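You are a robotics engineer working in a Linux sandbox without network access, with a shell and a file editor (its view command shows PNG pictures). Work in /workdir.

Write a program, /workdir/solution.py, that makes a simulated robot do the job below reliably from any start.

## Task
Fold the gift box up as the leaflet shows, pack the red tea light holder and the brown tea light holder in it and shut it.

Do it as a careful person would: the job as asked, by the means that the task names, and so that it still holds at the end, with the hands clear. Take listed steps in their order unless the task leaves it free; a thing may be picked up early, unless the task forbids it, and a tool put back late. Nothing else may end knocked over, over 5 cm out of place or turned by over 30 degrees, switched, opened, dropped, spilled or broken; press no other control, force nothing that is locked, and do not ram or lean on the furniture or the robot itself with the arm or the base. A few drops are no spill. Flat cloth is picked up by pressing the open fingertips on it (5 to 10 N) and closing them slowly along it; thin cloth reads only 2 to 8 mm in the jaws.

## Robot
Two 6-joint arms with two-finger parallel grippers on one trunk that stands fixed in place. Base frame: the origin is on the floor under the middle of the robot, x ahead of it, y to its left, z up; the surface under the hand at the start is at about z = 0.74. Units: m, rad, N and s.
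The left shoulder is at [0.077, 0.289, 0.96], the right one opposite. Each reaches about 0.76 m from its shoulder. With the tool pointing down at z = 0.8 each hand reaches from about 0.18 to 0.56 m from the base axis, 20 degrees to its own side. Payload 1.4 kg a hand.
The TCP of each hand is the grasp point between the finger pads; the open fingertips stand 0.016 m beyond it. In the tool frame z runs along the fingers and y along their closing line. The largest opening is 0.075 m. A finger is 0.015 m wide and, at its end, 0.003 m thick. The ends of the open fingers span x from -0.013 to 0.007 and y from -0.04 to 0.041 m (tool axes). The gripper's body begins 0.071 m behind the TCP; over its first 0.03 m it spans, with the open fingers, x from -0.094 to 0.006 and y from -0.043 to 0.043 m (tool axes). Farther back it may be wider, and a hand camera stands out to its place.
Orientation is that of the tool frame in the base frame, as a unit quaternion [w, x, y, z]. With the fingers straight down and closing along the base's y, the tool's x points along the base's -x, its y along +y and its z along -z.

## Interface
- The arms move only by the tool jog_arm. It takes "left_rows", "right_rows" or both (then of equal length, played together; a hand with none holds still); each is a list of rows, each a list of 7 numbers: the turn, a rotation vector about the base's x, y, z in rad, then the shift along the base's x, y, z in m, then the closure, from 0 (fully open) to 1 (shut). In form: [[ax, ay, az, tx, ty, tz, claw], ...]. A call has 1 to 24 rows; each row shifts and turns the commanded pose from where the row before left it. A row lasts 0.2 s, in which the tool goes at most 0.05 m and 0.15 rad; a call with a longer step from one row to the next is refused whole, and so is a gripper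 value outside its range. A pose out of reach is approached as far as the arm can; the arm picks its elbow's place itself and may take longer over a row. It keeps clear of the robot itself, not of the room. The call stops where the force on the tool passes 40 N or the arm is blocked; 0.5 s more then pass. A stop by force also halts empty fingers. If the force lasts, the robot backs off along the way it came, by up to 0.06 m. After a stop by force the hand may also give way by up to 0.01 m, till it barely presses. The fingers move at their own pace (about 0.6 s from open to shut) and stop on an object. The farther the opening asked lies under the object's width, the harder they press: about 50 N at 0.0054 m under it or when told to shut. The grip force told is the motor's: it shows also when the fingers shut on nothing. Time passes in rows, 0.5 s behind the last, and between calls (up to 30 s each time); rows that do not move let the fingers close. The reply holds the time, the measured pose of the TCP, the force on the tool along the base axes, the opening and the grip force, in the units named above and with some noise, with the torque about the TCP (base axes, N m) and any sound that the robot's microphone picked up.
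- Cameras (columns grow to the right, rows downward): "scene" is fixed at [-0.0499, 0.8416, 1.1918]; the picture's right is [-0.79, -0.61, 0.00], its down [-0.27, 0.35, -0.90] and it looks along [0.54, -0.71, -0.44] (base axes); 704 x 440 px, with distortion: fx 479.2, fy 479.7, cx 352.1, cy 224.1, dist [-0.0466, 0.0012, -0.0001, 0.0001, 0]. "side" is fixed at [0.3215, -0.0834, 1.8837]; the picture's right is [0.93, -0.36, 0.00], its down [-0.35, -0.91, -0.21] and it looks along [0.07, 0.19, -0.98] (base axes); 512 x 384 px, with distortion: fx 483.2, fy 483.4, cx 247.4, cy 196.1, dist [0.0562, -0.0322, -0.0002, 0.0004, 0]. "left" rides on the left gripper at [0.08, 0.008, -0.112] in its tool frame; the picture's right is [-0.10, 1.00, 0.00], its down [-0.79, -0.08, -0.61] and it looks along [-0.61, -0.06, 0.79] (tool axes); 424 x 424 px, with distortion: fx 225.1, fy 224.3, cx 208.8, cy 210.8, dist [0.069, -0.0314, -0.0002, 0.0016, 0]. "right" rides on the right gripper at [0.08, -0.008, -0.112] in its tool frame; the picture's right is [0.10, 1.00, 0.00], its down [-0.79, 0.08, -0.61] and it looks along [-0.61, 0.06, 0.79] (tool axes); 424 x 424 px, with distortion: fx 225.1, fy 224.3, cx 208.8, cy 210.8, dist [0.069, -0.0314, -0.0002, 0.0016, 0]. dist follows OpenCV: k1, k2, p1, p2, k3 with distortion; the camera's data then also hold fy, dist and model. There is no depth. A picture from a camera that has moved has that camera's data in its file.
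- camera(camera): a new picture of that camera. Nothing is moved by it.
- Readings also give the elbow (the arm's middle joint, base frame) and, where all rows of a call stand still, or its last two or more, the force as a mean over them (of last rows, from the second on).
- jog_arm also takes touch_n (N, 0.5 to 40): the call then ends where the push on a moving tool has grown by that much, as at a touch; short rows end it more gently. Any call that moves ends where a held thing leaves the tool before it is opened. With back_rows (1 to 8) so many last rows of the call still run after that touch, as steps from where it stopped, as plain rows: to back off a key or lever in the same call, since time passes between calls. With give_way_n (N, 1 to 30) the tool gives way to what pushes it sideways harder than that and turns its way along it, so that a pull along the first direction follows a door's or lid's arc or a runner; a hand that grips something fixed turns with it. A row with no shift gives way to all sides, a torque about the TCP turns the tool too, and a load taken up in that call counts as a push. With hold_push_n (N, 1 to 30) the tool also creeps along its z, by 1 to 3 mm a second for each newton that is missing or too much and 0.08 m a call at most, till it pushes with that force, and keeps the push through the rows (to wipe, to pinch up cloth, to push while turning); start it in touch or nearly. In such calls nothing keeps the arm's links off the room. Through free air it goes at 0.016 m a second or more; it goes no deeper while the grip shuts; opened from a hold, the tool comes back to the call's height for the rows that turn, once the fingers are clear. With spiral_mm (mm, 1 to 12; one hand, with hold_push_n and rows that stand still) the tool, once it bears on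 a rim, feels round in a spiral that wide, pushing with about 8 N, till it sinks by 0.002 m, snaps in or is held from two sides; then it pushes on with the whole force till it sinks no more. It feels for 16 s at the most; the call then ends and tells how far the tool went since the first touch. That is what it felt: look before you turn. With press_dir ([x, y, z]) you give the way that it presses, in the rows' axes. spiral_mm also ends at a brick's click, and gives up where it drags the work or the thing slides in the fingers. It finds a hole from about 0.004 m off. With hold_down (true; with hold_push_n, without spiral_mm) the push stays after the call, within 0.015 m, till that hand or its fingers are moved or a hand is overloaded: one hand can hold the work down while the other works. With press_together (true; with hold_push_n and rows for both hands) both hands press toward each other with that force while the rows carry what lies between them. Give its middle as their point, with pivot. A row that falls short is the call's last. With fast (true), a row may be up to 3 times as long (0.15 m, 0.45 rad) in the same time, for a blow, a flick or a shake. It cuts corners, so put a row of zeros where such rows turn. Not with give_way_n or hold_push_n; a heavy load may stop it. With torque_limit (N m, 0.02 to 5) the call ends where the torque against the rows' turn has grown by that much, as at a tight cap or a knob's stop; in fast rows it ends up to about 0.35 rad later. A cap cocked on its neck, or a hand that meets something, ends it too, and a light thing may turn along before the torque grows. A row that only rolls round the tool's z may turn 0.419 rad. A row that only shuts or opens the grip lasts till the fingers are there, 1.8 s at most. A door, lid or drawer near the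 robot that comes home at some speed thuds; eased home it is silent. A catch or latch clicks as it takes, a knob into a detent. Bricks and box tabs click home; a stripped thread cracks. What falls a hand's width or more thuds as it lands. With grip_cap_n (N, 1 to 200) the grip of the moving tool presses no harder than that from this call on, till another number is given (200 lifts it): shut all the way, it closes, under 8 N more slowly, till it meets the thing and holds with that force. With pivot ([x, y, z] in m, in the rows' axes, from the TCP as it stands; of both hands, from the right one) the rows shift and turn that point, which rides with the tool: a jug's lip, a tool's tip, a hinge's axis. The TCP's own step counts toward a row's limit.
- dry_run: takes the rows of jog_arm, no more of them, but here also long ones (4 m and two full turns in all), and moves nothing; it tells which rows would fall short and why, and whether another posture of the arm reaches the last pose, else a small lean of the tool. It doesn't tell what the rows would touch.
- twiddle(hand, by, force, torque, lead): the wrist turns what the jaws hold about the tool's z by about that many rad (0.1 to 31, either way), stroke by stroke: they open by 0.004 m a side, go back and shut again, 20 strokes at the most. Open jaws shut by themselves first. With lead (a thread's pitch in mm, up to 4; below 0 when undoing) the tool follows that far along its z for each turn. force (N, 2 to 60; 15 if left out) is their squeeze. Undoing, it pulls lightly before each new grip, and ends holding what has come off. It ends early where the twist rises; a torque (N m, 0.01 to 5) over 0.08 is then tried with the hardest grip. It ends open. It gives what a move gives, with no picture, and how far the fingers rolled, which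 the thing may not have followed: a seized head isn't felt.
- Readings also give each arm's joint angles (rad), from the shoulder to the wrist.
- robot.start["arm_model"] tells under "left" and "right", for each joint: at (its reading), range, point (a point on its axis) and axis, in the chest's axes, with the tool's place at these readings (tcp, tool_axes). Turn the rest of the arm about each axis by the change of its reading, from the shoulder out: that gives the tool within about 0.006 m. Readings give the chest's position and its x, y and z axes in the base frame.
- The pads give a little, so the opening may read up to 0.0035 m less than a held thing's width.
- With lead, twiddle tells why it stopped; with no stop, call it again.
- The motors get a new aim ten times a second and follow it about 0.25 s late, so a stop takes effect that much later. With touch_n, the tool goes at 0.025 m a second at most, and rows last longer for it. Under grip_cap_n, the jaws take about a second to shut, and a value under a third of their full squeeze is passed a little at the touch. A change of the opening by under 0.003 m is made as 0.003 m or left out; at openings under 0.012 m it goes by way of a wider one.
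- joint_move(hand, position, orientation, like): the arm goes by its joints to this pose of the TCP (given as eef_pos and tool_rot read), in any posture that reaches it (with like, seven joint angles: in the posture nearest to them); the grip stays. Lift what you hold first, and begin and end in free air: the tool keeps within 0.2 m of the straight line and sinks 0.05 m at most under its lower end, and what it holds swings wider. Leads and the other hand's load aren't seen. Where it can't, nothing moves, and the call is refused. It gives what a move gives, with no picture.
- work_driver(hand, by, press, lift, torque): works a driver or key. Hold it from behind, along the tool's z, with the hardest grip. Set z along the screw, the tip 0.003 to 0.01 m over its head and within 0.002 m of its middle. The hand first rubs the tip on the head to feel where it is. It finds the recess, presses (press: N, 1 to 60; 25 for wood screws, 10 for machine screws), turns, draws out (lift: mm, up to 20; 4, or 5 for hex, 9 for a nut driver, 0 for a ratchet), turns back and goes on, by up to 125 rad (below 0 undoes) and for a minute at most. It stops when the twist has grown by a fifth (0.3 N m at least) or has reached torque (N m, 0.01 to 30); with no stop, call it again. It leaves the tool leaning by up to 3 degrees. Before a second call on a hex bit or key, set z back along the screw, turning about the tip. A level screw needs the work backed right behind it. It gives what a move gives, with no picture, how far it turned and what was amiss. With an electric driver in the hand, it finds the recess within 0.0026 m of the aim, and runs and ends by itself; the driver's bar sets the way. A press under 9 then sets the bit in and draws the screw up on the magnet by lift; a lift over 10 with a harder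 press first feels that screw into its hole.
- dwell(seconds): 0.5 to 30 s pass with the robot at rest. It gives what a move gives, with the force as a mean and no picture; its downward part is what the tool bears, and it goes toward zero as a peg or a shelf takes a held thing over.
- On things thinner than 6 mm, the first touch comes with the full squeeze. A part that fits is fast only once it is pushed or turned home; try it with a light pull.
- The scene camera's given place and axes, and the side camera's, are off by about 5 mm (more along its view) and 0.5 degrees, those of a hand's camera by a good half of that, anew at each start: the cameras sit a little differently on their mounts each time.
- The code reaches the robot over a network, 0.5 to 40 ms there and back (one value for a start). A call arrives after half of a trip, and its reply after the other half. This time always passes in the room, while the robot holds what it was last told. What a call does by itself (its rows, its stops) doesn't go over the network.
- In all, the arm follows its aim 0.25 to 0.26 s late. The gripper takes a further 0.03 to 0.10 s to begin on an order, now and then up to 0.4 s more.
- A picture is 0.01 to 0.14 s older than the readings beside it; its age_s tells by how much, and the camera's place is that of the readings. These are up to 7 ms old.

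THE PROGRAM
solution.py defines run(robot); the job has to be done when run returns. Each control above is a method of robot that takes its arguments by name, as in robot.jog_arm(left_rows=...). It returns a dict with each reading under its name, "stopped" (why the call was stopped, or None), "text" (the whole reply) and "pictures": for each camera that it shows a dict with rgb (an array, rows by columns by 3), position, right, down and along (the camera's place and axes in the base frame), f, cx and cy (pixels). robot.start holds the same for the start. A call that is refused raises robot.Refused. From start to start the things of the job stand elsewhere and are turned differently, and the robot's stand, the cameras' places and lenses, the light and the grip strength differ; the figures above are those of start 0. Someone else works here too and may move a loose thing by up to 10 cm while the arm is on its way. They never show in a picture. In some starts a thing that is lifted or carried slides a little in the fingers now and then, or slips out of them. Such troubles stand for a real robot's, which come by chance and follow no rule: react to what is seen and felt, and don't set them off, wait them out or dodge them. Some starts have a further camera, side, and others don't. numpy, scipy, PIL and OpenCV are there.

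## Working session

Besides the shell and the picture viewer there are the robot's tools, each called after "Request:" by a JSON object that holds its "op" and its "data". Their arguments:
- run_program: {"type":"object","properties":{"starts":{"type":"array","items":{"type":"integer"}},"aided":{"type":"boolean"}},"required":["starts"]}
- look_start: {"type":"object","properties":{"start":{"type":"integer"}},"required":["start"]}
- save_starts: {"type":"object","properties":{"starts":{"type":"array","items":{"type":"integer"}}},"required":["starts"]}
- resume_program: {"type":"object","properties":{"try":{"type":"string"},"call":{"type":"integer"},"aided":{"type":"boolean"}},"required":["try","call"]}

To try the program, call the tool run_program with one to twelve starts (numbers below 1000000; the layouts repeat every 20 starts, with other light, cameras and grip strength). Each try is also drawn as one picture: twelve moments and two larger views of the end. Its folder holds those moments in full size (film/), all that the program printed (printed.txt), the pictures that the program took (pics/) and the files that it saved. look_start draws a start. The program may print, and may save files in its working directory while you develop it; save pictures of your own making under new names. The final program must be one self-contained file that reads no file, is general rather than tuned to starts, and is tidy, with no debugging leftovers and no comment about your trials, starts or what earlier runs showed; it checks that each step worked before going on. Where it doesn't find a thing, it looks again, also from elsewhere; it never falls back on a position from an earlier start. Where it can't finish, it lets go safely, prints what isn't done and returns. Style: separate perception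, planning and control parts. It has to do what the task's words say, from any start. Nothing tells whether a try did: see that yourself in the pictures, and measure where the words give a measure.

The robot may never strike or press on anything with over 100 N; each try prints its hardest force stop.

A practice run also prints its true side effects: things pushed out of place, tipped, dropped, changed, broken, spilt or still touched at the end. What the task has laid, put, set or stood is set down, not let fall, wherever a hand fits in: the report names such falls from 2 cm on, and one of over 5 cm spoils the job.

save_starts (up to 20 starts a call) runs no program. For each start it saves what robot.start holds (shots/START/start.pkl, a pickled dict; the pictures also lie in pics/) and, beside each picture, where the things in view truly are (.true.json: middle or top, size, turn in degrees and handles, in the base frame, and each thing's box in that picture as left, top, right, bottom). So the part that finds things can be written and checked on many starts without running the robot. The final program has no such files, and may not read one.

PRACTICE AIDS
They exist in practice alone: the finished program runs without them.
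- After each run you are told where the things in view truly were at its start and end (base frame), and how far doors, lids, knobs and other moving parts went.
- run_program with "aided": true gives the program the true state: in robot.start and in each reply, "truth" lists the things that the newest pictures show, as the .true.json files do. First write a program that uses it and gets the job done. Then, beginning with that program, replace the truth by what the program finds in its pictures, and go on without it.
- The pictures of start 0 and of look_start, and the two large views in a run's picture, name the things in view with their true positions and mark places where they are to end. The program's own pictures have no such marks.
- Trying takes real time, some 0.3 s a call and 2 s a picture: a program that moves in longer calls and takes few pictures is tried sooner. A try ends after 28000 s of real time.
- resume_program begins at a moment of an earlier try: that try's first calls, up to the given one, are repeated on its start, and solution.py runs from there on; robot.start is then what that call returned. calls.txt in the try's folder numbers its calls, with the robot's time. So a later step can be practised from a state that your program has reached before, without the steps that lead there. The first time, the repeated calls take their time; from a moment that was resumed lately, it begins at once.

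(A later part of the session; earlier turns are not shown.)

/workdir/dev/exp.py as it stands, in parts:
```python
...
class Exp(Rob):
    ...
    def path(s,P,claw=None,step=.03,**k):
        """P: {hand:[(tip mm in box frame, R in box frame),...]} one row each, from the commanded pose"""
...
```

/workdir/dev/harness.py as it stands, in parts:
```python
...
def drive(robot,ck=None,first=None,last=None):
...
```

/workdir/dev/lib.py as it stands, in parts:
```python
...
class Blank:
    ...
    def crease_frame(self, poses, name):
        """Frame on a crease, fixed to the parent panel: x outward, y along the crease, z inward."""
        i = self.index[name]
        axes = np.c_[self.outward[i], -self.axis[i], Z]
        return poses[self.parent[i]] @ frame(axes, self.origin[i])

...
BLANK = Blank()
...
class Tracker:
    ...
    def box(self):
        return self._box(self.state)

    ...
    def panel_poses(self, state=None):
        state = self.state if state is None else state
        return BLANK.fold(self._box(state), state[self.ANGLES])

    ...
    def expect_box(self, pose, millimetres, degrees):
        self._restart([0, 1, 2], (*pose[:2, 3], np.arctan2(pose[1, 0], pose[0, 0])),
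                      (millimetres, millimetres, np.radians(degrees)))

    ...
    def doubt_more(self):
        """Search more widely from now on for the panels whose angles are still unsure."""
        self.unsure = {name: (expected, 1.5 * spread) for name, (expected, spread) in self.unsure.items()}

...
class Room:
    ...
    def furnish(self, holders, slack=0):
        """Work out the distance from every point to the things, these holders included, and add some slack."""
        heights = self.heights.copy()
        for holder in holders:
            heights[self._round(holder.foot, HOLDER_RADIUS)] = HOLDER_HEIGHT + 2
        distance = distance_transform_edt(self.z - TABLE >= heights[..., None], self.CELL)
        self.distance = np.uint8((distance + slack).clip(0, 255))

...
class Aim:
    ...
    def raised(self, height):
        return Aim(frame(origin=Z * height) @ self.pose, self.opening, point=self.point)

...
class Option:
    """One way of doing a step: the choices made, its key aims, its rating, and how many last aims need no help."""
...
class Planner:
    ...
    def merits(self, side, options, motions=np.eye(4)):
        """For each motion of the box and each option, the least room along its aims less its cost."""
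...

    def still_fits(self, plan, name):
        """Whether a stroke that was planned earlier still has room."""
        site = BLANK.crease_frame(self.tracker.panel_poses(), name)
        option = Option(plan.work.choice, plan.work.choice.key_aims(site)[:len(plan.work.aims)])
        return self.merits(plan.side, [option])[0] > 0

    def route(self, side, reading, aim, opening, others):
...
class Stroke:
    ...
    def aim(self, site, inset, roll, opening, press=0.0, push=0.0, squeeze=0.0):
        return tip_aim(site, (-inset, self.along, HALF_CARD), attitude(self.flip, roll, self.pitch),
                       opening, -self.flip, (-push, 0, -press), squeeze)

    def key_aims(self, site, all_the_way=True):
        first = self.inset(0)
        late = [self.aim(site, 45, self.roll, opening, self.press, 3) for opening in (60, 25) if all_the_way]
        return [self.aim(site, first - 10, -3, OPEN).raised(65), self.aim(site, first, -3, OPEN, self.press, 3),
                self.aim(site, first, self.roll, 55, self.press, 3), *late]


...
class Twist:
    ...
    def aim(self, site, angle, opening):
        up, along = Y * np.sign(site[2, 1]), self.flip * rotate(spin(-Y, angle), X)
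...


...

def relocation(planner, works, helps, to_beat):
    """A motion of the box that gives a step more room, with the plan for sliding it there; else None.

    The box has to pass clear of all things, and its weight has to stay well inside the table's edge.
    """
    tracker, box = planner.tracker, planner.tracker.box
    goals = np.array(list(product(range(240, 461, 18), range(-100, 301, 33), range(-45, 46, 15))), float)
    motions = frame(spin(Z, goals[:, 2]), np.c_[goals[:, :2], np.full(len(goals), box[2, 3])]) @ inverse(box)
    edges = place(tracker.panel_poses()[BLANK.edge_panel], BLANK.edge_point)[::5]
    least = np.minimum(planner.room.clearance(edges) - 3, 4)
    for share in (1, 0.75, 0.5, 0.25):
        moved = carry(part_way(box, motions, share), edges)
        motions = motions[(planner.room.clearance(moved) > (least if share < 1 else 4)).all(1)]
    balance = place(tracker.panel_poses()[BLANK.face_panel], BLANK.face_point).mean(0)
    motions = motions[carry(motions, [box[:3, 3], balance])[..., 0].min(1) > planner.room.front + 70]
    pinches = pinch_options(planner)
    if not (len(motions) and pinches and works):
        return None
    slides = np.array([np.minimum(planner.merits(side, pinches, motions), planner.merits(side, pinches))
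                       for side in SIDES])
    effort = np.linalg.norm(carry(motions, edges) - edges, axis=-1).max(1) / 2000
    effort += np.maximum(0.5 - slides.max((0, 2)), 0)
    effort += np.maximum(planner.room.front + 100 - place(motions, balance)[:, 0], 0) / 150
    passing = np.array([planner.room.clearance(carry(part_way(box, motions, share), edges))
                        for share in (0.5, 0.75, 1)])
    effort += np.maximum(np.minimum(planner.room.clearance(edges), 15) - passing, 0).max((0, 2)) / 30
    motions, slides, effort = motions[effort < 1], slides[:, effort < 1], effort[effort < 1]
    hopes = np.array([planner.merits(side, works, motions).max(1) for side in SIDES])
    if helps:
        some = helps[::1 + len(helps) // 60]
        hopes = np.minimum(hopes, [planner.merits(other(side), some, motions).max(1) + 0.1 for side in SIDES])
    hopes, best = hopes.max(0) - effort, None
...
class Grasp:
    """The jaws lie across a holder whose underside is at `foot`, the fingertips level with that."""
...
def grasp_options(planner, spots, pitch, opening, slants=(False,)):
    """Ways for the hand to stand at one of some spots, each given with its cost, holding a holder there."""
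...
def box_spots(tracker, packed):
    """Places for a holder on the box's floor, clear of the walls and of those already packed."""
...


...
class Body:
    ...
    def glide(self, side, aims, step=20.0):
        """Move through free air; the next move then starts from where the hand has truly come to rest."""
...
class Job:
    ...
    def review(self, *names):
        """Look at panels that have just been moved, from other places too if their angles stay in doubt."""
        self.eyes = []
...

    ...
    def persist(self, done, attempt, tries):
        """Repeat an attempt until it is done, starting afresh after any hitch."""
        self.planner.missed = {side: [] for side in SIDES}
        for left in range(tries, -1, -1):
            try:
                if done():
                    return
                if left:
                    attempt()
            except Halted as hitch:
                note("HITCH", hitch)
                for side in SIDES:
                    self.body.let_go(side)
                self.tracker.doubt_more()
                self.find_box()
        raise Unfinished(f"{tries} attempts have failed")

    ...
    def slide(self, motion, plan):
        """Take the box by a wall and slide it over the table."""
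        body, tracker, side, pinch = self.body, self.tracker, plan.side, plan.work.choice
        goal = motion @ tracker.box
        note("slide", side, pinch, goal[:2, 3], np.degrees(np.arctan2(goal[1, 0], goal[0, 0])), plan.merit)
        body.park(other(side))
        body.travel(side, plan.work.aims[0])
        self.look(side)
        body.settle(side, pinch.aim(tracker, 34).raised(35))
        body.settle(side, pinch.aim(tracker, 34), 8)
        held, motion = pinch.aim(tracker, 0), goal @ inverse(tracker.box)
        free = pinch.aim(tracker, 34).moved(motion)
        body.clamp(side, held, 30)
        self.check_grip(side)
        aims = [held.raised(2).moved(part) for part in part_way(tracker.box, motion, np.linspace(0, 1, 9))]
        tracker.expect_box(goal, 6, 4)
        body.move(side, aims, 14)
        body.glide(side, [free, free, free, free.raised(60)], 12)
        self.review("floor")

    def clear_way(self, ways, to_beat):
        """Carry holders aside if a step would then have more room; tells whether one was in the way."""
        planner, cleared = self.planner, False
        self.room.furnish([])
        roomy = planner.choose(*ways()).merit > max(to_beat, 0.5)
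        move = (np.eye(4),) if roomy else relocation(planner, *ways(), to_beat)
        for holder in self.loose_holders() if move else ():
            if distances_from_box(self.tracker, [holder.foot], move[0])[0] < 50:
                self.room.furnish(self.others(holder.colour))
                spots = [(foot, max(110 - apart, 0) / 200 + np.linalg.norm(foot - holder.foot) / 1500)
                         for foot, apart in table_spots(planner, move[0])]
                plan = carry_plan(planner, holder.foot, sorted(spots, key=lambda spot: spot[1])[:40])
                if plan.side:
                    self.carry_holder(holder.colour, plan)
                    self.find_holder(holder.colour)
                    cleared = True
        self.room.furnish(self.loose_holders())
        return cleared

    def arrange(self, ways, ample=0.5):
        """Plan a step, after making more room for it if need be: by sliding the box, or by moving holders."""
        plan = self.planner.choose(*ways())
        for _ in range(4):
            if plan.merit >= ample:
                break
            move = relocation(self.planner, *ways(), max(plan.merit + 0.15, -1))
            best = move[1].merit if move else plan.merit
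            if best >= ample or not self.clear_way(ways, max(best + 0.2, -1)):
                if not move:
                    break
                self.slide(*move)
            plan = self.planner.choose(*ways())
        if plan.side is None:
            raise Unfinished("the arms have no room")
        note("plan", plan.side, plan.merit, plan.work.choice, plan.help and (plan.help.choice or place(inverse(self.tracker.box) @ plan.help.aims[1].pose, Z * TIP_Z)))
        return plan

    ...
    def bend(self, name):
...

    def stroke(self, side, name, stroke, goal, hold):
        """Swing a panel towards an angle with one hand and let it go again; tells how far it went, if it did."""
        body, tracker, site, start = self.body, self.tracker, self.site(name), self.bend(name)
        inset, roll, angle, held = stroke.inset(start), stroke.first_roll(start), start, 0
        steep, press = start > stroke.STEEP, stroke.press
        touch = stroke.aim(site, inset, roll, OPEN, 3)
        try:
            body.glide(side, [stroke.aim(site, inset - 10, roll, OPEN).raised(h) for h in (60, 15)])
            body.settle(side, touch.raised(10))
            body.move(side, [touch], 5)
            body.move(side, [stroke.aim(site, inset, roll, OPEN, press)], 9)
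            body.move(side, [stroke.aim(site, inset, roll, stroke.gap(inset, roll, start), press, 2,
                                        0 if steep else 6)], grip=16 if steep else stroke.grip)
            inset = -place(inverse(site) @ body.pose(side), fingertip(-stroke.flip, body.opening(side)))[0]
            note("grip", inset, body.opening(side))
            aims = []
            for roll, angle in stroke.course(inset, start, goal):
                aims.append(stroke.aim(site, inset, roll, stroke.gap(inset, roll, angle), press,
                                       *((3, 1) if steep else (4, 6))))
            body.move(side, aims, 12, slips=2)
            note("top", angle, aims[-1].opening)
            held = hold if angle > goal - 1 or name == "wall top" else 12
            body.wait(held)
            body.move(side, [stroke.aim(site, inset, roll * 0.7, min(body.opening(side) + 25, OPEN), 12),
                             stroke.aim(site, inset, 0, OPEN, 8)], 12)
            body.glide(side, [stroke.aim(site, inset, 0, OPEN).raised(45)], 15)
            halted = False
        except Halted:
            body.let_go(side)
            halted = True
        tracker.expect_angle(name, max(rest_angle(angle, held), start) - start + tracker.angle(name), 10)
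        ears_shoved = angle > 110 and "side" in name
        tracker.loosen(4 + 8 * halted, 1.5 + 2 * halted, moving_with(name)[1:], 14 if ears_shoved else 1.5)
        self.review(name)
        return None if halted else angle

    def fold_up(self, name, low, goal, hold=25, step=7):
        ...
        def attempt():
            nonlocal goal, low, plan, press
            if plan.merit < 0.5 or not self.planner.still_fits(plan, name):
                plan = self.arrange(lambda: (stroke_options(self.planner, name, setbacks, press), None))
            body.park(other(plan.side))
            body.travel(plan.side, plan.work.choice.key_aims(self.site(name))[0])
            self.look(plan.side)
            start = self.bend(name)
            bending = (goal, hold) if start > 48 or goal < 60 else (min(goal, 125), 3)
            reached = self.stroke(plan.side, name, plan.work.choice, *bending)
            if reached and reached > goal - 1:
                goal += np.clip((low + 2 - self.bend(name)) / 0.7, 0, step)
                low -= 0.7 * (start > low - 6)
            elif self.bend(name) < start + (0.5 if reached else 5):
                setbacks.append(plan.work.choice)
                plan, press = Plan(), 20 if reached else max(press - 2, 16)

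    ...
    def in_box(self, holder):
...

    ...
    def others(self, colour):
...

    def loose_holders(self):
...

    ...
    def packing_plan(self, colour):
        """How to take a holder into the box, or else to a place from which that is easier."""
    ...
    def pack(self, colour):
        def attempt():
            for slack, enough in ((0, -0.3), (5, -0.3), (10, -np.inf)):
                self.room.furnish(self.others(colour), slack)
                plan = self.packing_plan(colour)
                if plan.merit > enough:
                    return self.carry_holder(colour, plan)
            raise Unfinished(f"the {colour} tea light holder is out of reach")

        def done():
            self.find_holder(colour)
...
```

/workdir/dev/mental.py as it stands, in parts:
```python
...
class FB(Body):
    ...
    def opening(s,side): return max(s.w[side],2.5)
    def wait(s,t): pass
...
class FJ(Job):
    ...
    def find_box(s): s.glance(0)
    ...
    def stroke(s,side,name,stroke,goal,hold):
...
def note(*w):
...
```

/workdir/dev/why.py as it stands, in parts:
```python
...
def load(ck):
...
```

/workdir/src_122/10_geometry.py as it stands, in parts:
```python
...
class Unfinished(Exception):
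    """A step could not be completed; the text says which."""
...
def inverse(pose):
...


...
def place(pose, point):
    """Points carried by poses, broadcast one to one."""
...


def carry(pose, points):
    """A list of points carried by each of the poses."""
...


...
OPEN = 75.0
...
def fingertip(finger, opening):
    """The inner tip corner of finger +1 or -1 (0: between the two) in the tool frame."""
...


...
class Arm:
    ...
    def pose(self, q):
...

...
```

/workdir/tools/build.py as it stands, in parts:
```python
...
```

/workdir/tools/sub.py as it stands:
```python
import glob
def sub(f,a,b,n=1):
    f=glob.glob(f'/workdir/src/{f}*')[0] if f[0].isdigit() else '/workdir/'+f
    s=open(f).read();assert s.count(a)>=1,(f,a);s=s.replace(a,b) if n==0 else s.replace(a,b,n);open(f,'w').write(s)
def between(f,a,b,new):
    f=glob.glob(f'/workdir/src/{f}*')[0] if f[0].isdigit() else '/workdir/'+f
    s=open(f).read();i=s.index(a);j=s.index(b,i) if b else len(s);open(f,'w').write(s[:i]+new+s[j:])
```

```bash
cd /workdir && cp -r src src_126 && PYTHONPATH=tools python3 - <<'E'
from sub import *
sub('50','''    def key_aims(self, site, all_the_way=True):
''','''    def stance(self, site, pose, opening):
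        """The inset and the roll at which a hand stands."""
        local = inverse(site) @ pose
        x, _, z = self.flip * local[:3, 1]
        return -place(local, fingertip(-self.flip, opening))[0], np.degrees(np.arctan2(z, x))

    def key_aims(self, site, all_the_way=True):
''')
sub('70','''        steep, press = start > stroke.STEEP, stroke.press
''','''        steep, press, halted = start > stroke.STEEP, stroke.press, False
''')
sub('70','''            inset = -place(inverse(site) @ body.pose(side), fingertip(-stroke.flip, body.opening(side)))[0]
            note("grip", inset, body.opening(side))
            aims = []
''','''            inset, aims = stroke.stance(site, body.pose(side), body.opening(side))[0], []
            note("grip", inset, body.opening(side))
''')
sub('70','''            body.move(side, aims, 12, slips=2)
            note("top", angle, aims[-1].opening)
            held = hold if angle > goal - 1 or name == "wall top" else 12
            body.wait(held)
''','''            try:
                body.move(side, aims, 12, slips=2)
                note("top", angle, aims[-1].opening)
                held = hold if angle > goal - 1 or name == "wall top" else 12
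                body.wait(held)
            except Halted:      # pin the blank again, or the panel shoves it away as it springs back
                (inset, roll), halted = stroke.stance(site, body.pose(side), body.opening(side)), True
                body.move(side, [stroke.aim(site, inset, roll, body.opening(side), 12)], 9)
                note("repinned", inset, roll)
''')
sub('70','''            body.glide(side, [stroke.aim(site, inset, 0, OPEN).raised(45)], 15)
            halted = False
''','''            body.glide(side, [stroke.aim(site, inset, 0, OPEN).raised(45)], 15)
''')
# the table's edge
sub('50','''    def still_fits(self, plan, name):
        """Whether a stroke that was planned earlier still has room."""
        site = BLANK.crease_frame(self.tracker.panel_poses(), name)
        option = Option(plan.work.choice, plan.work.choice.key_aims(site)[:len(plan.work.aims)])
        return self.merits(plan.side, [option])[0] > 0
''','''    def footing(self, motions=np.eye(4)):
        """How far the box's floor and its weight lie inside the table's edge, now or after each motion."""
        balance = place(self.tracker.panel_poses()[BLANK.face_panel], BLANK.face_point).mean(0)
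        return carry(motions, [self.tracker.box[:3, 3], balance])[..., 0].min(-1) - self.room.front

    def peril(self):
        """A cost for leaving the box where it is, should it have crept towards the table's edge."""
        return max(62 - self.footing(), 0) / 20

    def still_fits(self, plan, name):
        """Whether a stroke that was planned earlier still has room."""
        site = BLANK.crease_frame(self.tracker.panel_poses(), name)
        option = Option(plan.work.choice, plan.work.choice.key_aims(site)[:len(plan.work.aims)])
        return self.merits(plan.side, [option])[0] > 0 and self.peril() < 0.5
''')
sub('50','''def relocation(planner, works, helps, to_beat):
    """A motion of the box that gives a step more room, with the plan for sliding it there; else None.

    The box has to pass clear of all things, and its weight has to stay well inside the table's edge.
    """
''','''def relocation(planner, works, helps, to_beat, shunned=()):
    """A motion of the box that gives a step more room, with the plan for sliding it there; else None.

    The box has to pass clear of all things, and its weight has to stay well inside the table's edge.
    It is drawn away from the shunned points.
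    """
''')
sub('50','''    balance = place(tracker.panel_poses()[BLANK.face_panel], BLANK.face_point).mean(0)
    motions = motions[carry(motions, [box[:3, 3], balance])[..., 0].min(1) > planner.room.front + 70]
''','''    motions = motions[planner.footing(motions) > 70]
''')
sub('50','''    effort += np.maximum(planner.room.front + 100 - place(motions, balance)[:, 0], 0) / 150
''','''    effort += np.maximum(100 - planner.footing(motions), 0) / 150
    for point in shunned:
        effort -= np.linalg.norm((carry(motions, edges) - point)[..., :2], axis=-1).min(1).clip(0, 200) / 200
''')
sub('70','''            if plan.merit >= ample:
                break
            move = relocation(self.planner, *ways(), max(plan.merit + 0.15, -1))
            best = move[1].merit if move else plan.merit
''','''            merit = plan.merit - self.planner.peril()
            if merit >= ample:
                break
            move = relocation(self.planner, *ways(), max(merit + 0.15, -1))
            best = move[1].merit if move else merit
''')
sub('70','''                self.tracker.doubt_more()
                self.find_box()
''','''                self.room.furnish(self.loose_holders())
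                self.tracker.doubt_more()
                self.find_box()
''')
sub('70','''            raise Unfinished(f"the {colour} tea light holder is out of reach")

''','''            self.room.furnish(self.loose_holders())
            sets = grasp_options(self.planner, box_spots(self.tracker, self.others(colour)), 0, Grasp.LOOSE)
            move = relocation(self.planner, sets, None, -1, [self.holders[colour].foot])
            if not move:
                raise Unfinished(f"the {colour} tea light holder is out of reach")
            self.slide(*move)

''')
E
grep -n "def carry" -A4 src/10_geometry.py; python3 tools/build.py; cat dev/mental.py | head -60
```

```text
95:def carry(pose, points):
96-    """A list of points carried by each of the poses."""
97-    return np.asarray(points, float) @ np.swapaxes(pose[..., :3, :3], -1, -2) + pose[..., None, :3, 3]
98-
99-
"""kinematic walk through the whole job on the 20 layouts (no physics)"""
import sys,glob,json,pickle,time,traceback; sys.path.insert(0,'/workdir/dev')
import lib; from lib import *
np.set_printoptions(precision=0,suppress=True,linewidth=200)
def layout(n):
    T={}
    for f in glob.glob(f'/workdir/shots/{n}/pics/*.true.json'):
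        for t in json.load(open(f))['things']:
            if 'centre' in t: T[t['name'],tuple(t['centre'])]=t
    T=list(T.values());g=lambda k:[np.array(t['centre'])*1000 for t in T if t['name']==k]
    box=[t for t in T if t['name']=='gift box'][0]
    ref={'mill head':(335,-193),'maple band':(225,-193),'mill collar':(255,-288),'mill knob':(355,-288),'mill foot':(405,-408)}
    d=[g(k)[0][:2]-v for k,v in ref.items() if g(k)]
    return box,g('tea light holder'),(d[0].round() if d else None),g('gift box leaflet')
LOG=[]
class FB(Body):
    def __init__(s,robot):
        s.q=None;super().__init__(robot);s.q={k:s.arms[k].solve(Body.read_pose(s,k)) for k in SIDES};s.w=dict(s.wanted_opening);s.bad=set()
        for k in SIDES:
            v=HandView(robot.start['pictures'][k],k,s.q[k],s.read_pose(k));v.hide_own_hand(75);s.lenses[k]=v
    def read_pose(s,side): return Body.read_pose(s,side) if s.q is None else s.arms[side].pose(s.q[side])
    def reading(s,side): return s.q[side]
    def opening(s,side): return max(s.w[side],2.5)
    def wait(s,t): pass
    def view(s,side): return None
    def move_together(s,paths,step=8,grip=None,slips=0):
        s.holding.update({k:v[-1] for k,v in paths.items()})
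        who=[f.name for f in traceback.extract_stack() if f.name not in('move','glide','settle','move_together','servo')][-1]
        for side,aims in paths.items():
            tr,cm=s.planner.joints(side,aims);arm=s.arms[side];w=np.array([a.opening for a in aims])
            if np.isnan(cm).any(): LOG.append(f'!reach:{who}');raise Halted('reach')
            o=other(side);oc=s.arms[o].solve(s.command[o])
            for tag,v in (('lim',arm.margin(cm).min()*100),('guard',body_clearance(arm.spheres(cm,w)).min()),('room',(s.planner.room.clearance(arm.spheres(tr,w))-SPHERE_RADII).min()),
                          ('arms',arm_clearance(arm.spheres(cm,w),s.arms[o].spheres(oc,s.w[o])).min())):
                if v<0 and (tag,who) not in s.bad: s.bad.add((tag,who));LOG.append(f'!{tag}{v:.0f}:{who}')
            s.q[side]=tr[-1];s.command[side]=arm.pose(cm[-1]);s.wanted_opening[side]=w[-1];s.w[side]=56 if w[-1]==40 else w[-1]
        s.clicks+=who=='roll_over'
class FJ(Job):
    def glance(s,side):
        s.tracker.covariance=np.eye(36)*1e-6;s.tracker.unsure=type(s.tracker.unsure)();return True
    def find_box(s): s.glance(0)
    def look(s,side): s.glance(0)
    def measure(s,name): return s.tracker.angle(name)
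    def back_raised(s): return s.__dict__.get("up",0)
    def raise_back(s):
        Job.raise_back(s);s.up=1;s.tracker.expect_angles(BACK_RAISED)
    def make_front(s):
        Job.make_front(s);s.tracker.expect_angles(FRONT_LOCKED if s.rolled else FRONT_CREASED)
    def find_holder(s,c): pass
    def spot_holder(s,*a): return True
    def stroke(s,side,name,stroke,goal,hold):
        a=Job.stroke(s,side,name,stroke,goal,hold)
        if s.bend(name)<40: s.tracker.expect_angle(name,s.tracker.angle(name)+(12 if name!='wall top' else 0),1)
        s.look(side);return a
def note(*w):
    if w[0]=='plan': LOG.append(f'{w[1][0]}{w[2]:.1f}')
    if w[0]=='slide': LOG.append(f'[{w[1][0]}>{w[3][0]:.0f},{w[3][1]:.0f},{w[4]:.0f}]')
    if w[0]=='carry': LOG.append(f'<{w[1][0]}{w[2]:.1f} p{w[3].pitch} {"box" if w[4].foot[2]>741 else w[4].foot[:2]}>')
    if w[0]=='HITCH': LOG.append(f'HITCH({w[1]})')
Tracker.observe_either=lambda s,*a,**k:s.expect_angles(FRONT_LOCKED) or True
```

```bash
cd /workdir && PYTHONPATH=tools python3 - <<'E'
from sub import *
sub('70','''        goal = motion @ tracker.box
''','''        goal, before = motion @ tracker.box, tracker.box
        packed = [holder for holder in self.holders.values() if self.in_box(holder)]
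''')
sub('70','''        self.review("floor")
''','''        self.review("floor")
        for holder in packed:
            holder.foot = place(tracker.box @ inverse(before), holder.foot)
''')
E
python3 tools/build.py; cat > solution.py <<'E'
import sys;sys.path.insert(0,'/workdir/dev')
from harness import *
@guarded
def run(robot):
    if robot.start['clock']<1000: drive(robot,'126_start176/ck103.pkl','S2','S2')
    else: drive(robot,'126_start187/ck1014.pkl','H1','D')
E
```

```text
(no output)
```

Request:
{"op": "resume_program", "data": {"try": "126_start176", "call": 103, "aided": true}}

```text
start 176: the program ran to its end; ended at 719 s after 144 calls; force stops 0; side effects: none; picture: runs/130_start176/film.png
truly, at the start (base frame, m): gift box middle [0.411, -0.018, 0.741], turned 19.0 degrees; tea light holder middle [0.388, -0.309, 0.749], turned 144.0 degrees; gift box inside top [0.41, -0.017, 0.743], turned 19.0 degrees; tea light holder middle [0.286, -0.263, 0.749], turned 14.0 degrees; gift box left front ear middle [0.341, -0.155, 0.741], turned to -0.0 degrees (shut 90.0, open 0.0); gift box left back ear middle [0.272, 0.046, 0.741], turned to 0.0 degrees (shut 90.0, open 0.0); maple band middle [0.325, -0.393, 0.746], turned -90.0 degrees; gift box left side middle [0.306, -0.054, 0.741], turned to 0.0 degrees (shut 90.0, open 0.0); gift box back wall middle [0.377, 0.082, 0.741], turned to -0.0 degrees (shut 90.0, open 0.0); mill head middle [0.435, -0.393, 0.759], turned -90.0 degrees; gift box left lid wing middle [0.248, 0.148, 0.741], turned to 0.0 degrees (shut 90.0, open 0.0); gift box inner wall middle [0.462, -0.17, 0.741], turned to 0.0 degrees (shut 90.0, open 0.0); gift box wall top middle [0.454, -0.144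, 0.741], turned to -0.0 degrees (shut 90.0, open 0.0); gift box front wall middle [0.445, -0.118, 0.741], turned to -0.0 degrees (shut 90.0, open 0.0); gift box lid middle [0.345, 0.177, 0.741], turned to 0.0 degrees (shut 90.0, open 0.0); mill collar middle [0.355, -0.488, 0.748], turned -90.0 degrees
truly, at the end (base frame, m): gift box middle [0.308, -0.088, 0.741], turned 28.0 degrees; tea light holder middle [0.388, -0.309, 0.749], turned 144.0 degrees; gift box inside top [0.307, -0.087, 0.743], turned 28.0 degrees; tea light holder middle [0.268, -0.278, 0.749], turned 20.0 degrees; gift box right back ear middle [0.343, 0.048, 0.765], turned to -14.0 degrees (shut 90.0, open 0.0); gift box right side middle [0.385, -0.048, 0.766], turned to 87.7 degrees (shut 90.0, open 0.0); gift box back wall middle [0.259, 0.006, 0.742], turned to 0.1 degrees (shut 90.0, open 0.0); mill collar middle [0.355, -0.488, 0.748], turned -90.0 degrees; gift box right front ear middle [0.441, -0.139, 0.765], turned to -14.1 degrees (shut 90.0, open 0.0); maple band middle [0.325, -0.393, 0.746], turned -90.0 degrees; gift box right lid wing middle [0.3, 0.144, 0.742], turned to 0.1 degrees (shut 90.0, open 0.0); gift box left side middle [0.23, -0.129, 0.766], turned to 86.1 degrees (shut 90.0, open 0.0); gift box left back ear middle [0.176, -0.039, 0.765], turned to -12.2 degrees (shut 90.0, open 0.0); gift box lid middle [0.212, 0.095, 0.742], turned to -0.1 degrees (shut 90.0, open 0.0); gift box front wall middle [0.357, -0.182, 0.742], turned to 0.2 degrees (shut 90.0, open 0.0); gift box leaflet middle [0.633, 0.035, 0.887], turned -90.0 degrees
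truly, parts that move: gift box left front ear turns from 90 (shut) to 0 (open) degrees: -0 at the start, -26.7 to -0 on the way, -9.3 at the end; gift box left back ear turns from 90 (shut) to 0 (open) degrees: 0 at the start, -26.7 to 0.1 on the way, -12.2 at the end; gift box left side turns from 90 (shut) to 0 (open) degrees: 0 at the start, 0 to 145.6 on the way, 86.1 at the end; gift box back wall turns from 90 (shut) to 0 (open) degrees: -0 at the start, -0.1 to 0.2 on the way, 0.1 at the end; gift box left lid wing turns from 90 (shut) to 0 (open) degrees: 0 at the start, 0 to 0 on the way, 0 at the end; gift box inner wall turns from 90 (shut) to 0 (open) degrees: 0 at the start, 0 to 0 on the way, -0 at the end; gift box wall top turns from 90 (shut) to 0 (open) degrees: -0 at the start, -0.1 to -0 on the way, -0.1 at the end; gift box front wall turns from 90 (shut) to 0 (open) degrees: -0 at the start, -0 to 0.3 on the way, 0.2 at the end
```

```bash
cd /workdir && cut -c1-190 runs/130_start176/out.txt | sed 's/the commanded pose is now the measured one//' | tail -60
```

```text
103 plan left 0.5 Stroke(length=47.9, flip=1, pitch=-24, along=50, roll=38, press=20, grip=13) None | l [-46.1  30.9 149.5] F[0 0 0] f2 w75 g0 | LF-12 LB-12 L87
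105   look l q0.96/0.97 j[-1 -1  0]  err [-3  6  2]
111 grip 19.1 66.4 | l [67.  49.9  2.7] F[ -1   0 -20] f19 w66 g13 | LF-12? LB-12 L87
112 HALT stopped in row 10 (left hand): the arm was blocked (hand on something outside);  | l [67.8 47.5  4.1] F[0 0 0] f2 w56 g0 | LF-12? LB-12 L87
113 repinned 16.3 31.6 | l [66.2 48.1  2.4] F[  3  -2 -14] f16 w55 g0 | LF-12? LB-12 L87
118   look l q0.97/0.96 j[ 5 -1 -1] R=-3~(0) err [-4  4  1]
118 slide right Pinch(name='near side', flip=1, pitch=0, along=0) [348. -67.] 30.0 0.9 | l [ 84.1  30.2 135.3] F[0 0 0] f1 w75 g0 | LF-12? LB-12 L87
123   look r q0.91/0.98 j[ 0 -5  0] R=1(0?) err [-5  5  1]
130   look r q0.92/0.98 j[ 4 -1  1]  err [-1  5  1]
130 plan right 1.0 Stroke(length=47.9, flip=-1, pitch=0, along=0, roll=38, press=18, grip=13) None | r [-33.5 -40.5 130.6] F[0 0 0] f2 w74 g0 | LF-12 LB-12 L87
132   look r q0.91/0.97 j[-1 -5 -5]  err [0 8 1]
139 grip 13.0 64.5 | r [72.3  1.5  4.6] F[ -3  -1 -19] f19 w64 g14 | LF-12? LB-12? L87
140 HALT stopped in row 13 (right hand): the arm was blocked (hand on something outside);  | r [79.5  1.7  3. ] F[0 0 0] f2 w51 g0 | LF-12? LB-12? L
141 repinned 4.4 33.6 | r [75.9  2.9  2. ] F[  2  -1 -14] f17 w50 g0 | LF-12? LB-12 L87 R17
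146   look r q0.95/0.98 j[1 1 3] R=18~(17) err [-1  9  1]
148   look r q0.92/0.97 j[ 0  1 -3] R=15(17) err [0 9 1]
155 grip 19.0 66.3 | r [66.9  1.7  3.6] F[ -3  -1 -18] f18 w66 g11 | LF-12? LB-12? L87 R18
156 HALT stopped in row 14 (right hand): the arm was blocked;  | r [74.4 -0.2  3.3] F[0 0 0] f1 w50 g0 | LF-12? LB-12? L86 R31
157 HALT stopped in row 1 (right hand): the held thing left the tool;  | r [71.  -1.3  1.7] F[0 0 0] f1 w50 g0 | LF-12? LB-12 L86 R31
162   look r q0.96/0.99 j[ 9 -1  2] R=31~(31) err [ 1 10  1]
164   look r q0.90/0.97 j[ 2 -3 -1] R=28(31) err [ 0 10  2]
170 grip 19.9 62.2 | r [63.8  2.7  3.2] F[ -3  -1 -18] f19 w62 g6 | LF-12? LB-12? L86 R33
171 HALT stopped in row 15 (right hand): the arm was blocked (hand on something outside);  | r [75.   2.   4.2] F[0 0 0] f2 w44 g0 | LF-12? LB-12? L
172 repinned 9.6 39.3 | r [69.1 -0.8  1.1] F[  3  -1 -14] f23 w44 g0 | LF-9 LB-12 L86 R40
177   look r q0.90/0.97 j[11  0  2] R=34~(40) err [-1  9  2]
179   look r q0.91/0.97 j[-1  1 -1] R=35(40) err [-1  9  2]
185 grip 25.4 62.6 | r [58.5  2.3  3.9] F[ -2  -1 -19] f19 w63 g1 | LF-9? LB-12? L86 R43
186 HALT stopped in row 15 (right hand): the arm was blocked;  | r [68.8  1.1  6. ] F[0 0 0] f2 w35 g0 | LF-9? LB-12? L86 R64
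187 repinned 14.7 39.7 | r [73.8  1.2  9.3] F[  3  -1 -16] f23 w35 g4 | LF-9? LB-12? L86 R63
194   look l q0.97/0.99 j[24  3  0] R=36~(41) err [-2  4  1]
194 plan left 0.8 Stroke(length=47.9, flip=1, pitch=0, along=25, roll=38, press=16, grip=13) None | l [140.   91.5 176.8] F[0 0 0] f2 w75 g0 | LF-9? LB-12 L86 R41
196   look l q0.93/0.99 j[-1  0  0] R=37(41) err [-2  4  1]
203 grip 28.5 69.4 | l [58.8 21.3  4.5] F[ -2   0 -17] f15 w69 g0 | LF-9 LB-12 L86 R41
204 top 125.0 24.5 | l [58.  20.5  5.1] F[ -2  -1 -16] f19 w22 g0 | LF-9 LB-12 L86 R125
210   look l q0.93/0.98 j[-1  0  0] R=64~(68) RF=2~(0) RB=-0~(0) err [-1  5  1]
212   look l q0.83/0.99 j[0 0 0] R=65(68) RF=2(0) RB=-0(0) err [-1  5  1]
219 grip 46.6 69.0 | l [40.7 21.6  4.2] F[ -2   0 -17] f15 w69 g0 | LF-9 LB-12 L86 R68
220 top 148.0 25.4 | l [42.9 20.5  7.5] F[ -3  -1 -16] f16 w27 g6 | LF-9 LB-12 L86 RB-7 R139 RF-7
227   look l q0.97/0.98 j[0 1 0] R=82~(85) RF=-6~(-6) RB=-8~(-6) err [0 5 1]
229   look l q0.92/0.98 j[ 0 -1 -1] R=81(85) RF=-6(-6) RB=-7(-6) err [0 5 1]
231   look l q0.76/0.98 j[2 1 0]  err [-1  4  1]
236 grip 46.7 56.6 | l [40.8 25.   4.1] F[ -1  -1 -18] f20 w57 g0 | LF-9 LB-12 L86 RB-6 R85 RF-6
237 top 153.1 22.5 | l [43.2 24.2  7. ] F[ -3  -1 -17] f19 w23 g7 | LF-9 LB-12 L86 RB-20 R146 RF-20
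244   look l q0.96/0.98 j[-1  0  0] R=85~(88) RF=-14~(-14) RB=-15~(-14) err [0 4 1]
246   look l q0.97/0.99 j[ 0 -1  0] R=84(88) RF=-13(-14) RB=-14(-14) err [0 5 1]
246 === MARK S2 t 719 LF-9 LB-12 L86 RB-14 R88 RF-14 (308, -88, 0, 28.0, 0)
wall 164 MB 183 clock 718.6 n 247
```

```bash
cd /workdir && python3 - <<'E'
import glob,re
for f in sorted(glob.glob('runs/126_*/out.txt')+glob.glob('runs/121_*/out.txt')):
    L=open(f).read().split('\n');out=[];plan='';tag='S'
    for i,l in enumerate(L):
        if ' MARK ' in l: tag=l.split()[3]
        if ' plan ' in l and 'Stroke' in l:
            m=re.search(r'plan (\w)\w+ (\S+) Stroke\(length=(\S+), flip=(\S+), pitch=(\S+), along=(\S+), roll=(\d+), press=(\d+)',l);plan=f'{m[1]}f{m[4]}p{m[5]}P{m[8]}'
        if 'HALT' in l and ' grip ' in L[i-1]:
            j=next((re.search(r'j\[(.*?)\]',x)[1] for x in L[i:i+6] if 'look' in x),'')
            out.append(f"{tag}:{plan}r{re.search(r'row (\d+)',l)[1]}:{max(abs(int(v)) for v in j.split()[:2]) if j else '?'}")
    print(f[5:17],' '.join(out))
E
```

```text
121_start121 
121_start124 survey:lf1p12P20r1:0
121_start127 
121_start140 S2:lf-1p-12P20r13:7 S2:lf-1p-12P20r11:6 R:lf1p12P20r14:22
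121_start141 
121_start160 S2:lf-1p-12P20r13:7 S2:lf-1p-12P20r13:8
121_start161 
121_start181 
126_start176 S1:lf1p-24P20r10:2 S1:rf-1p0P18r13:6 S1:rf-1p0P18r14:14 S1:rf-1p0P18r14:16 S1:rf-1p0P18r14:30 S1:rf1p12P18r16:0
126_start177 
126_start178 survey:lf-1p0P20r9:10 R:lf1p0P20r14:6 R:lf1p0P20r14:11
126_start179 survey:lf1p-12P20r10:5
126_start182 survey:lf1p0P20r13:5 survey:lf1p0P20r13:17 survey:lf1p0P20r14:12 survey:lf1p0P20r16:39 S2:lf-1p-12P20r14:3 R:lf-1p0P20r15:3 R:lf-1p0P20r15:24
126_start183 
126_start184 
126_start185 
126_start186 R:lf-1p0P20r14:5 R:lf-1p0P20r15:7
126_start187 
126_start188 
126_start189 survey:lf1p0P20r14:19 survey:lf1p0P20r14:15
```

```bash
cd /workdir && PYTHONPATH=tools python3 - <<'E'
from sub import *
sub('70','''            except Halted:      # pin the blank again, or the panel shoves it away as it springs back
                (inset, roll), halted = stroke.stance(site, body.pose(side), body.opening(side)), True
                body.move(side, [stroke.aim(site, inset, roll, body.opening(side), 12)], 9)
                note("repinned", inset, roll)
            body.move(side, [stroke.aim(site, inset, roll * 0.7, min(body.opening(side) + 25, OPEN), 12),
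                             stroke.aim(site, inset, 0, OPEN, 8)], 12)
''','''            except Halted:      # the jaws still have to open wide and stand upright, or they carry the blank off
                inset, roll = stroke.stance(site, body.pose(side), body.opening(side))
                halted, press = True, 4
            body.move(side, [stroke.aim(site, inset, roll * 0.7, min(body.opening(side) + 25, OPEN), min(press, 12)),
                             stroke.aim(site, inset, 0, OPEN, min(press, 8))], 12, slips=2)
''')
sub('70','''            elif self.bend(name) < start + (0.5 if reached else 5):
''','''            elif not reached or self.bend(name) < start + 0.5:
''')
E
python3 tools/build.py
```

```text
(no output)
```

Request:
{"op": "resume_program", "data": {"try": "126_start176", "call": 103, "aided": true}}

```text
start 176: the program ran to its end; ended at 644 s after 99 calls; force stops 0; side effects: none; picture: runs/131_start176/film.png
truly, at the start (base frame, m): gift box middle [0.411, -0.018, 0.741], turned 19.0 degrees; tea light holder middle [0.388, -0.309, 0.749], turned 144.0 degrees; gift box inside top [0.41, -0.017, 0.743], turned 19.0 degrees; tea light holder middle [0.286, -0.263, 0.749], turned 14.0 degrees; gift box left front ear middle [0.341, -0.155, 0.741], turned to -0.0 degrees (shut 90.0, open 0.0); gift box left back ear middle [0.272, 0.046, 0.741], turned to 0.0 degrees (shut 90.0, open 0.0); maple band middle [0.325, -0.393, 0.746], turned -90.0 degrees; gift box left side middle [0.306, -0.054, 0.741], turned to 0.0 degrees (shut 90.0, open 0.0); gift box back wall middle [0.377, 0.082, 0.741], turned to -0.0 degrees (shut 90.0, open 0.0); mill head middle [0.435, -0.393, 0.759], turned -90.0 degrees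; gift box left lid wing middle [0.248, 0.148, 0.741], turned to 0.0 degrees (shut 90.0, open 0.0); gift box inner wall middle [0.462, -0.17, 0.741], turned to 0.0 degrees (shut 90.0, open 0.0); gift box wall top middle [0.454, -0.144, 0.741], turned to -0.0 degrees (shut 90.0, open 0.0); gift box front wall middle [0.445, -0.118, 0.741], turned to -0.0 degrees (shut 90.0, open 0.0); gift box lid middle [0.345, 0.177, 0.741], turned to 0.0 degrees (shut 90.0, open 0.0); mill collar middle [0.355, -0.488, 0.748], turned -90.0 degrees
truly, at the end (base frame, m): gift box middle [0.387, -0.022, 0.741], turned 19.0 degrees; tea light holder middle [0.388, -0.309, 0.749], turned 144.0 degrees; gift box inside top [0.386, -0.02, 0.743], turned 19.0 degrees; tea light holder middle [0.286, -0.263, 0.749], turned 14.0 degrees; gift box right back ear middle [0.442, 0.107, 0.765], turned to -13.3 degrees (shut 90.0, open 0.0); gift box right side middle [0.47, 0.006, 0.766], turned to 87.5 degrees (shut 90.0, open 0.0); gift box leaflet middle [0.632, 0.035, 0.887], turned -90.0 degrees; gift box back wall middle [0.353, 0.078, 0.742], turned to 0.1 degrees (shut 90.0, open 0.0); gift box right lid wing middle [0.414, 0.209, 0.742], turned to 0.0 degrees (shut 90.0, open 0.0); gift box right front ear middle [0.511, -0.092, 0.765], turned to -13.2 degrees (shut 90.0, open 0.0); gift box lid middle [0.32, 0.173, 0.742], turned to -0.1 degrees (shut 90.0, open 0.0); gift box left side middle [0.304, -0.051, 0.766], turned to 86.3 degrees (shut 90.0, open 0.0); gift box left back ear middle [0.264, 0.046, 0.765], turned to -12.3 degrees (shut 90.0, open 0.0); mill collar middle [0.355, -0.488, 0.748], turned -90.0 degrees; gift box front wall middle [0.422, -0.122, 0.742], turned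 to 0.3 degrees (shut 90.0, open 0.0); maple band middle [0.325, -0.393, 0.746], turned -90.0 degrees
truly, parts that move: gift box left front ear turns from 90 (shut) to 0 (open) degrees: -0 at the start, -12.5 to -0 on the way, -12.3 at the end; gift box left back ear turns from 90 (shut) to 0 (open) degrees: 0 at the start, -12.4 to 0 on the way, -12.3 at the end; gift box left side turns from 90 (shut) to 0 (open) degrees: 0 at the start, 0 to 86.9 on the way, 86.3 at the end; gift box back wall turns from 90 (shut) to 0 (open) degrees: -0 at the start, -0 to 0.3 on the way, 0.1 at the end; gift box left lid wing turns from 90 (shut) to 0 (open) degrees: 0 at the start, 0 to 0 on the way, 0 at the end; gift box inner wall turns from 90 (shut) to 0 (open) degrees: 0 at the start, 0 to 0 on the way, -0 at the end; gift box wall top turns from 90 (shut) to 0 (open) degrees: -0 at the start, -0.1 to -0 on the way, -0.1 at the end; gift box front wall turns from 90 (shut) to 0 (open) degrees: -0 at the start, -0 to 0.5 on the way, 0.3 at the end
```

```bash
cd /workdir && cut -c1-150 runs/131_start176/out.txt | sed 's/the commanded pose is now the measured one//' | grep -v "look.*j\[ *-\?[0-4] " | tail -40
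```

```text
103 plan left 0.5 Stroke(length=47.9, flip=1, pitch=-24, along=50, roll=38, press=20, grip=13) None | l [-46.1  30.9 149.5] F[0 0 0] f2 w75 g0 | LF-12
111 grip 19.5 67.1 | l [67.  51.2  2.9] F[ -1  -1 -20] f20 w67 g10 | LF-12? LB-12 L87
112 HALT stopped in row 10 (left hand): the arm was blocked (hand on something outside);  | l [67.8 49.6  4.
117   look l q0.96/0.96 j[ 6  1 -1] R=-0~(0) err [-3  4  2]
117 plan left 0.6 Stroke(length=47.9, flip=1, pitch=-12, along=50, roll=38, press=18, grip=13) None | l [ 84.3  31.6 136.6] F[0 0 0] f2 w75 g0 | LF-12
125 grip 16.8 63.7 | l [68.  46.9  2.5] F[ -1   0 -18] f17 w64 g11 | LF-12? LB-12 L87
126 top 45.2 54.4 | l [68.5 46.2  1.6] F[ -3   0 -17] f17 w56 g7 | LF-12? LB-12 L87 R44
141 grip 24.0 67.4 | l [62.5 48.6  2.3] F[ -1   0 -18] f20 w67 g8 | LF-12? LB-12 L87 R22
142 top 77.6 49.8 | l [60.4 48.8  1.7] F[ -2  -1 -19] f17 w50 g7 | LF-12? LB-12 L87 R80
157 grip 31.3 68.5 | l [55.5 47.7  2.9] F[ -1   0 -17] f16 w68 g0 | LF-12? LB-12 L87 R44
158 top 125.0 26.7 | l [53.  47.4  2.7] F[ -2   0 -17] f19 w26 g0 | LF-12 LB-12 L87 R123
173 grip 45.2 68.4 | l [41.9 48.7  2.7] F[ -1  -1 -19] f17 w68 g0 | LF-12? LB-12 L87 R69
174 slip 11 | l [53.  48.7 10.7] F[0 0 0] f1 w23 g1 | LF-12 LB-12 L86 R118
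175 slip 0 | l [47.8 48.6  7. ] F[0 0 0] f3 w23 g1 | LF-12 LB-12 L86 R124
176 top 148.0 24.7 | l [42.8 46.9  3.7] F[ -3   0 -18] f18 w25 g0 | LF-12 LB-12 L86 R124
183   look l q0.95/0.98 j[12  0  0] R=72~(74) RF=1~(-0) RB=-0~(-0) err [0 6 1]
191 grip 45.0 62.4 | l [41.5 46.6  2.4] F[ -1  -1 -19] f16 w62 g0 | LF-12? LB-12 L86 R74
192 top 155.0 20.4 | l [43.7 45.3  5.5] F[ -2  -1 -19] f15 w24 g6 | LF-12 LB-12 L86 RB-7 R140 RF-7
199   look l q0.95/0.96 j[5 0 1] R=85~(88) RF=-13~(-13?) RB=-14~(-13) err [-2  5  2]
201 === MARK S2 t 644 LF-12 LB-12 L86 RB-13 R88 RF-13 (387, -22, 0, 19.0, 0)
wall 123 MB 173 clock 643.5 n 202
```

```bash
cd /workdir && cat > dev/t187.py <<'E'
import sys,pickle,time;sys.path.insert(0,'/workdir/dev')
from harness import *
import glob
j=pickle.load(open(sorted(glob.glob('/workdir/runs/126_start187/ck1017.pkl'))[0],'rb'))[0]
print({c:h.foot for c,h in j.holders.items()},j.tracker.box[:3,3],j.room.front)
j.room.furnish(j.loose_holders())
t=time.time()
sets=grasp_options(j.planner,box_spots(j.tracker,j.others('red')),0,Grasp.LOOSE)
move=relocation(j.planner,sets,None,-1,[j.holders['red'].foot]);print(time.time()-t)
g=move[0]@j.tracker.box;print(g[:3,3],np.degrees(np.arctan2(g[1,0],g[0,0])),move[1].merit,move[1].side,move[1].work.choice)
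j.tracker.expect_box(g,1,1)
for slack in (0,5,10):
    j.room.furnish(j.others('red'),slack);pl=j.packing_plan('red');print(slack,pl.merit,pl.side,pl.work and pl.work.choice,pl.help and pl.help.choice)
E
python3 dev/t187.py
```

```text
{'brown': array([ 400.3, -299.1,  740. ]), 'red': array([ 178.6, -167.3,  740. ])} [351.4 -99.3 741.5] 135.0
3.588721752166748
[312.   98.  741.5] -14.999999999999998 1.8841444315357578 right Pinch(name='near side', flip=1, pitch=0, along=0)
0 -inf None None None
5 0.2707729699120311 right Grasp(foot=array([ 178.6, -167.3,  740. ]), yaw=105, pitch=14, slanted=False) Grasp(foot=array([276.6, 112.7, 743. ]), yaw=75, pitch=14, slanted=False)
10 0.45011968260514695 right Grasp(foot=array([ 178.6, -167.3,  740. ]), yaw=120, pitch=27, slanted=True) Grasp(foot=array([ 330., -120.,  740.]), yaw=90, pitch=27, slanted=False)
```

Request:
{"op": "resume_program", "data": {"try": "126_start187", "call": 1014, "aided": true}}

```text
start 187: the program ran to its end; ended at 3046 s after 145 calls; force stops 0; side effects: none; picture: runs/132_start187/film.png
truly, at the start (base frame, m): gift box middle [0.27, 0.169, 0.741], turned 1.0 degrees; tea light holder middle [0.193, -0.068, 0.749], turned -67.0 degrees; gift box inside top [0.27, 0.171, 0.743], turned 1.0 degrees; tea light holder middle [0.313, -0.106, 0.749], turned 39.0 degrees; gift box leaflet middle [0.526, 0.208, 0.887], turned -89.0 degrees; gift box right back ear middle [0.379, 0.275, 0.741], turned to 0.0 degrees (shut 90.0, open 0.0); gift box right lid wing middle [0.368, 0.379, 0.741], turned to 0.0 degrees (shut 90.0, open 0.0); gift box back wall middle [0.269, 0.275, 0.741], turned to -0.0 degrees (shut 90.0, open 0.0); gift box lid middle [0.267, 0.375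, 0.741], turned to 0.0 degrees (shut 90.0, open 0.0); gift box right side middle [0.38, 0.17, 0.741], turned to 0.0 degrees (shut 90.0, open 0.0); gift box inner wall middle [0.272, 0.009, 0.741], turned to 0.0 degrees (shut 90.0, open 0.0); gift box wall top middle [0.271, 0.036, 0.741], turned to -0.0 degrees (shut 90.0, open 0.0); gift box lid flap middle [0.266, 0.471, 0.741], turned to 0.0 degrees (shut 90.0, open 0.0); gift box front wall middle [0.271, 0.063, 0.741], turned to -0.0 degrees (shut 90.0, open 0.0); gift box left lid wing middle [0.167, 0.377, 0.741], turned to 0.0 degrees (shut 90.0, open 0.0); mill head middle [0.335, -0.243, 0.759], turned -90.0 degrees
truly, at the end (base frame, m): gift box middle [0.326, 0.089, 0.741], turned -5.0 degrees; tea light holder middle [0.285, 0.093, 0.752], turned -64.0 degrees; gift box inside top [0.326, 0.091, 0.743], turned -5.0 degrees; tea light holder middle [0.359, 0.086, 0.752], turned -130.0 degrees; gift box lid middle [0.326, 0.096, 0.788], turned to 93.4 degrees (shut 90.0, open 0.0); gift box left lid wing middle [0.245, 0.101, 0.77], turned to 90.6 degrees (shut 90.0, open 0.0); gift box wall top middle [0.318, 0.011, 0.789], turned to 93.6 degrees (shut 90.0, open 0.0); gift box left side middle [0.24, 0.097, 0.766], turned to 89.8 degrees (shut 90.0, open 0.0); gift box left back ear middle [0.274, 0.173, 0.766], turned to 89.4 degrees (shut 90.0, open 0.0); gift box back wall middle [0.334, 0.171, 0.766], turned to 87.4 degrees (shut 90.0, open 0.0); gift box lid flap middle [0.319, 0.019, 0.768], turned to 86.2 degrees (shut 90.0, open 0.0); gift box inner wall middle [0.319, 0.015, 0.765], turned to 85.6 degrees (shut 90.0, open 0.0); gift box left front ear middle [0.261, 0.016, 0.766], turned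 to 89.6 degrees (shut 90.0, open 0.0); gift box front wall middle [0.318, 0.008, 0.766], turned to 89.4 degrees (shut 90.0, open 0.0); gift box right lid wing middle [0.406, 0.086, 0.77], turned to 94.4 degrees (shut 90.0, open 0.0); gift box right back ear middle [0.392, 0.161, 0.765], turned to 89.4 degrees (shut 90.0, open 0.0)
truly, parts that move: gift box right back ear turns from 90 (shut) to 0 (open) degrees: 0 at the start, -56.3 to 147.5 on the way, 89.4 at the end; gift box right lid wing turns from 90 (shut) to 0 (open) degrees: 0 at the start, 0 to 158.6 on the way, 94.4 at the end; gift box back wall turns from 90 (shut) to 0 (open) degrees: -0 at the start, -1.7 to 90.5 on the way, 87.4 at the end; gift box lid turns from 90 (shut) to 0 (open) degrees: 0 at the start, -0.7 to 93.4 on the way, 93.4 at the end; gift box right side turns from 90 (shut) to 0 (open) degrees: 0 at the start, 0 to 153.9 on the way, 90 at the end; gift box inner wall turns from 90 (shut) to 0 (open) degrees: 0 at the start, -0.1 to 109.3 on the way, 85.6 at the end; gift box wall top turns from 90 (shut) to 0 (open) degrees: -0 at the start, -0.1 to 108.5 on the way, 93.6 at the end; gift box lid flap turns from 90 (shut) to 0 (open) degrees: 0 at the start, 0 to 114.2 on the way, 86.2 at the end
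```

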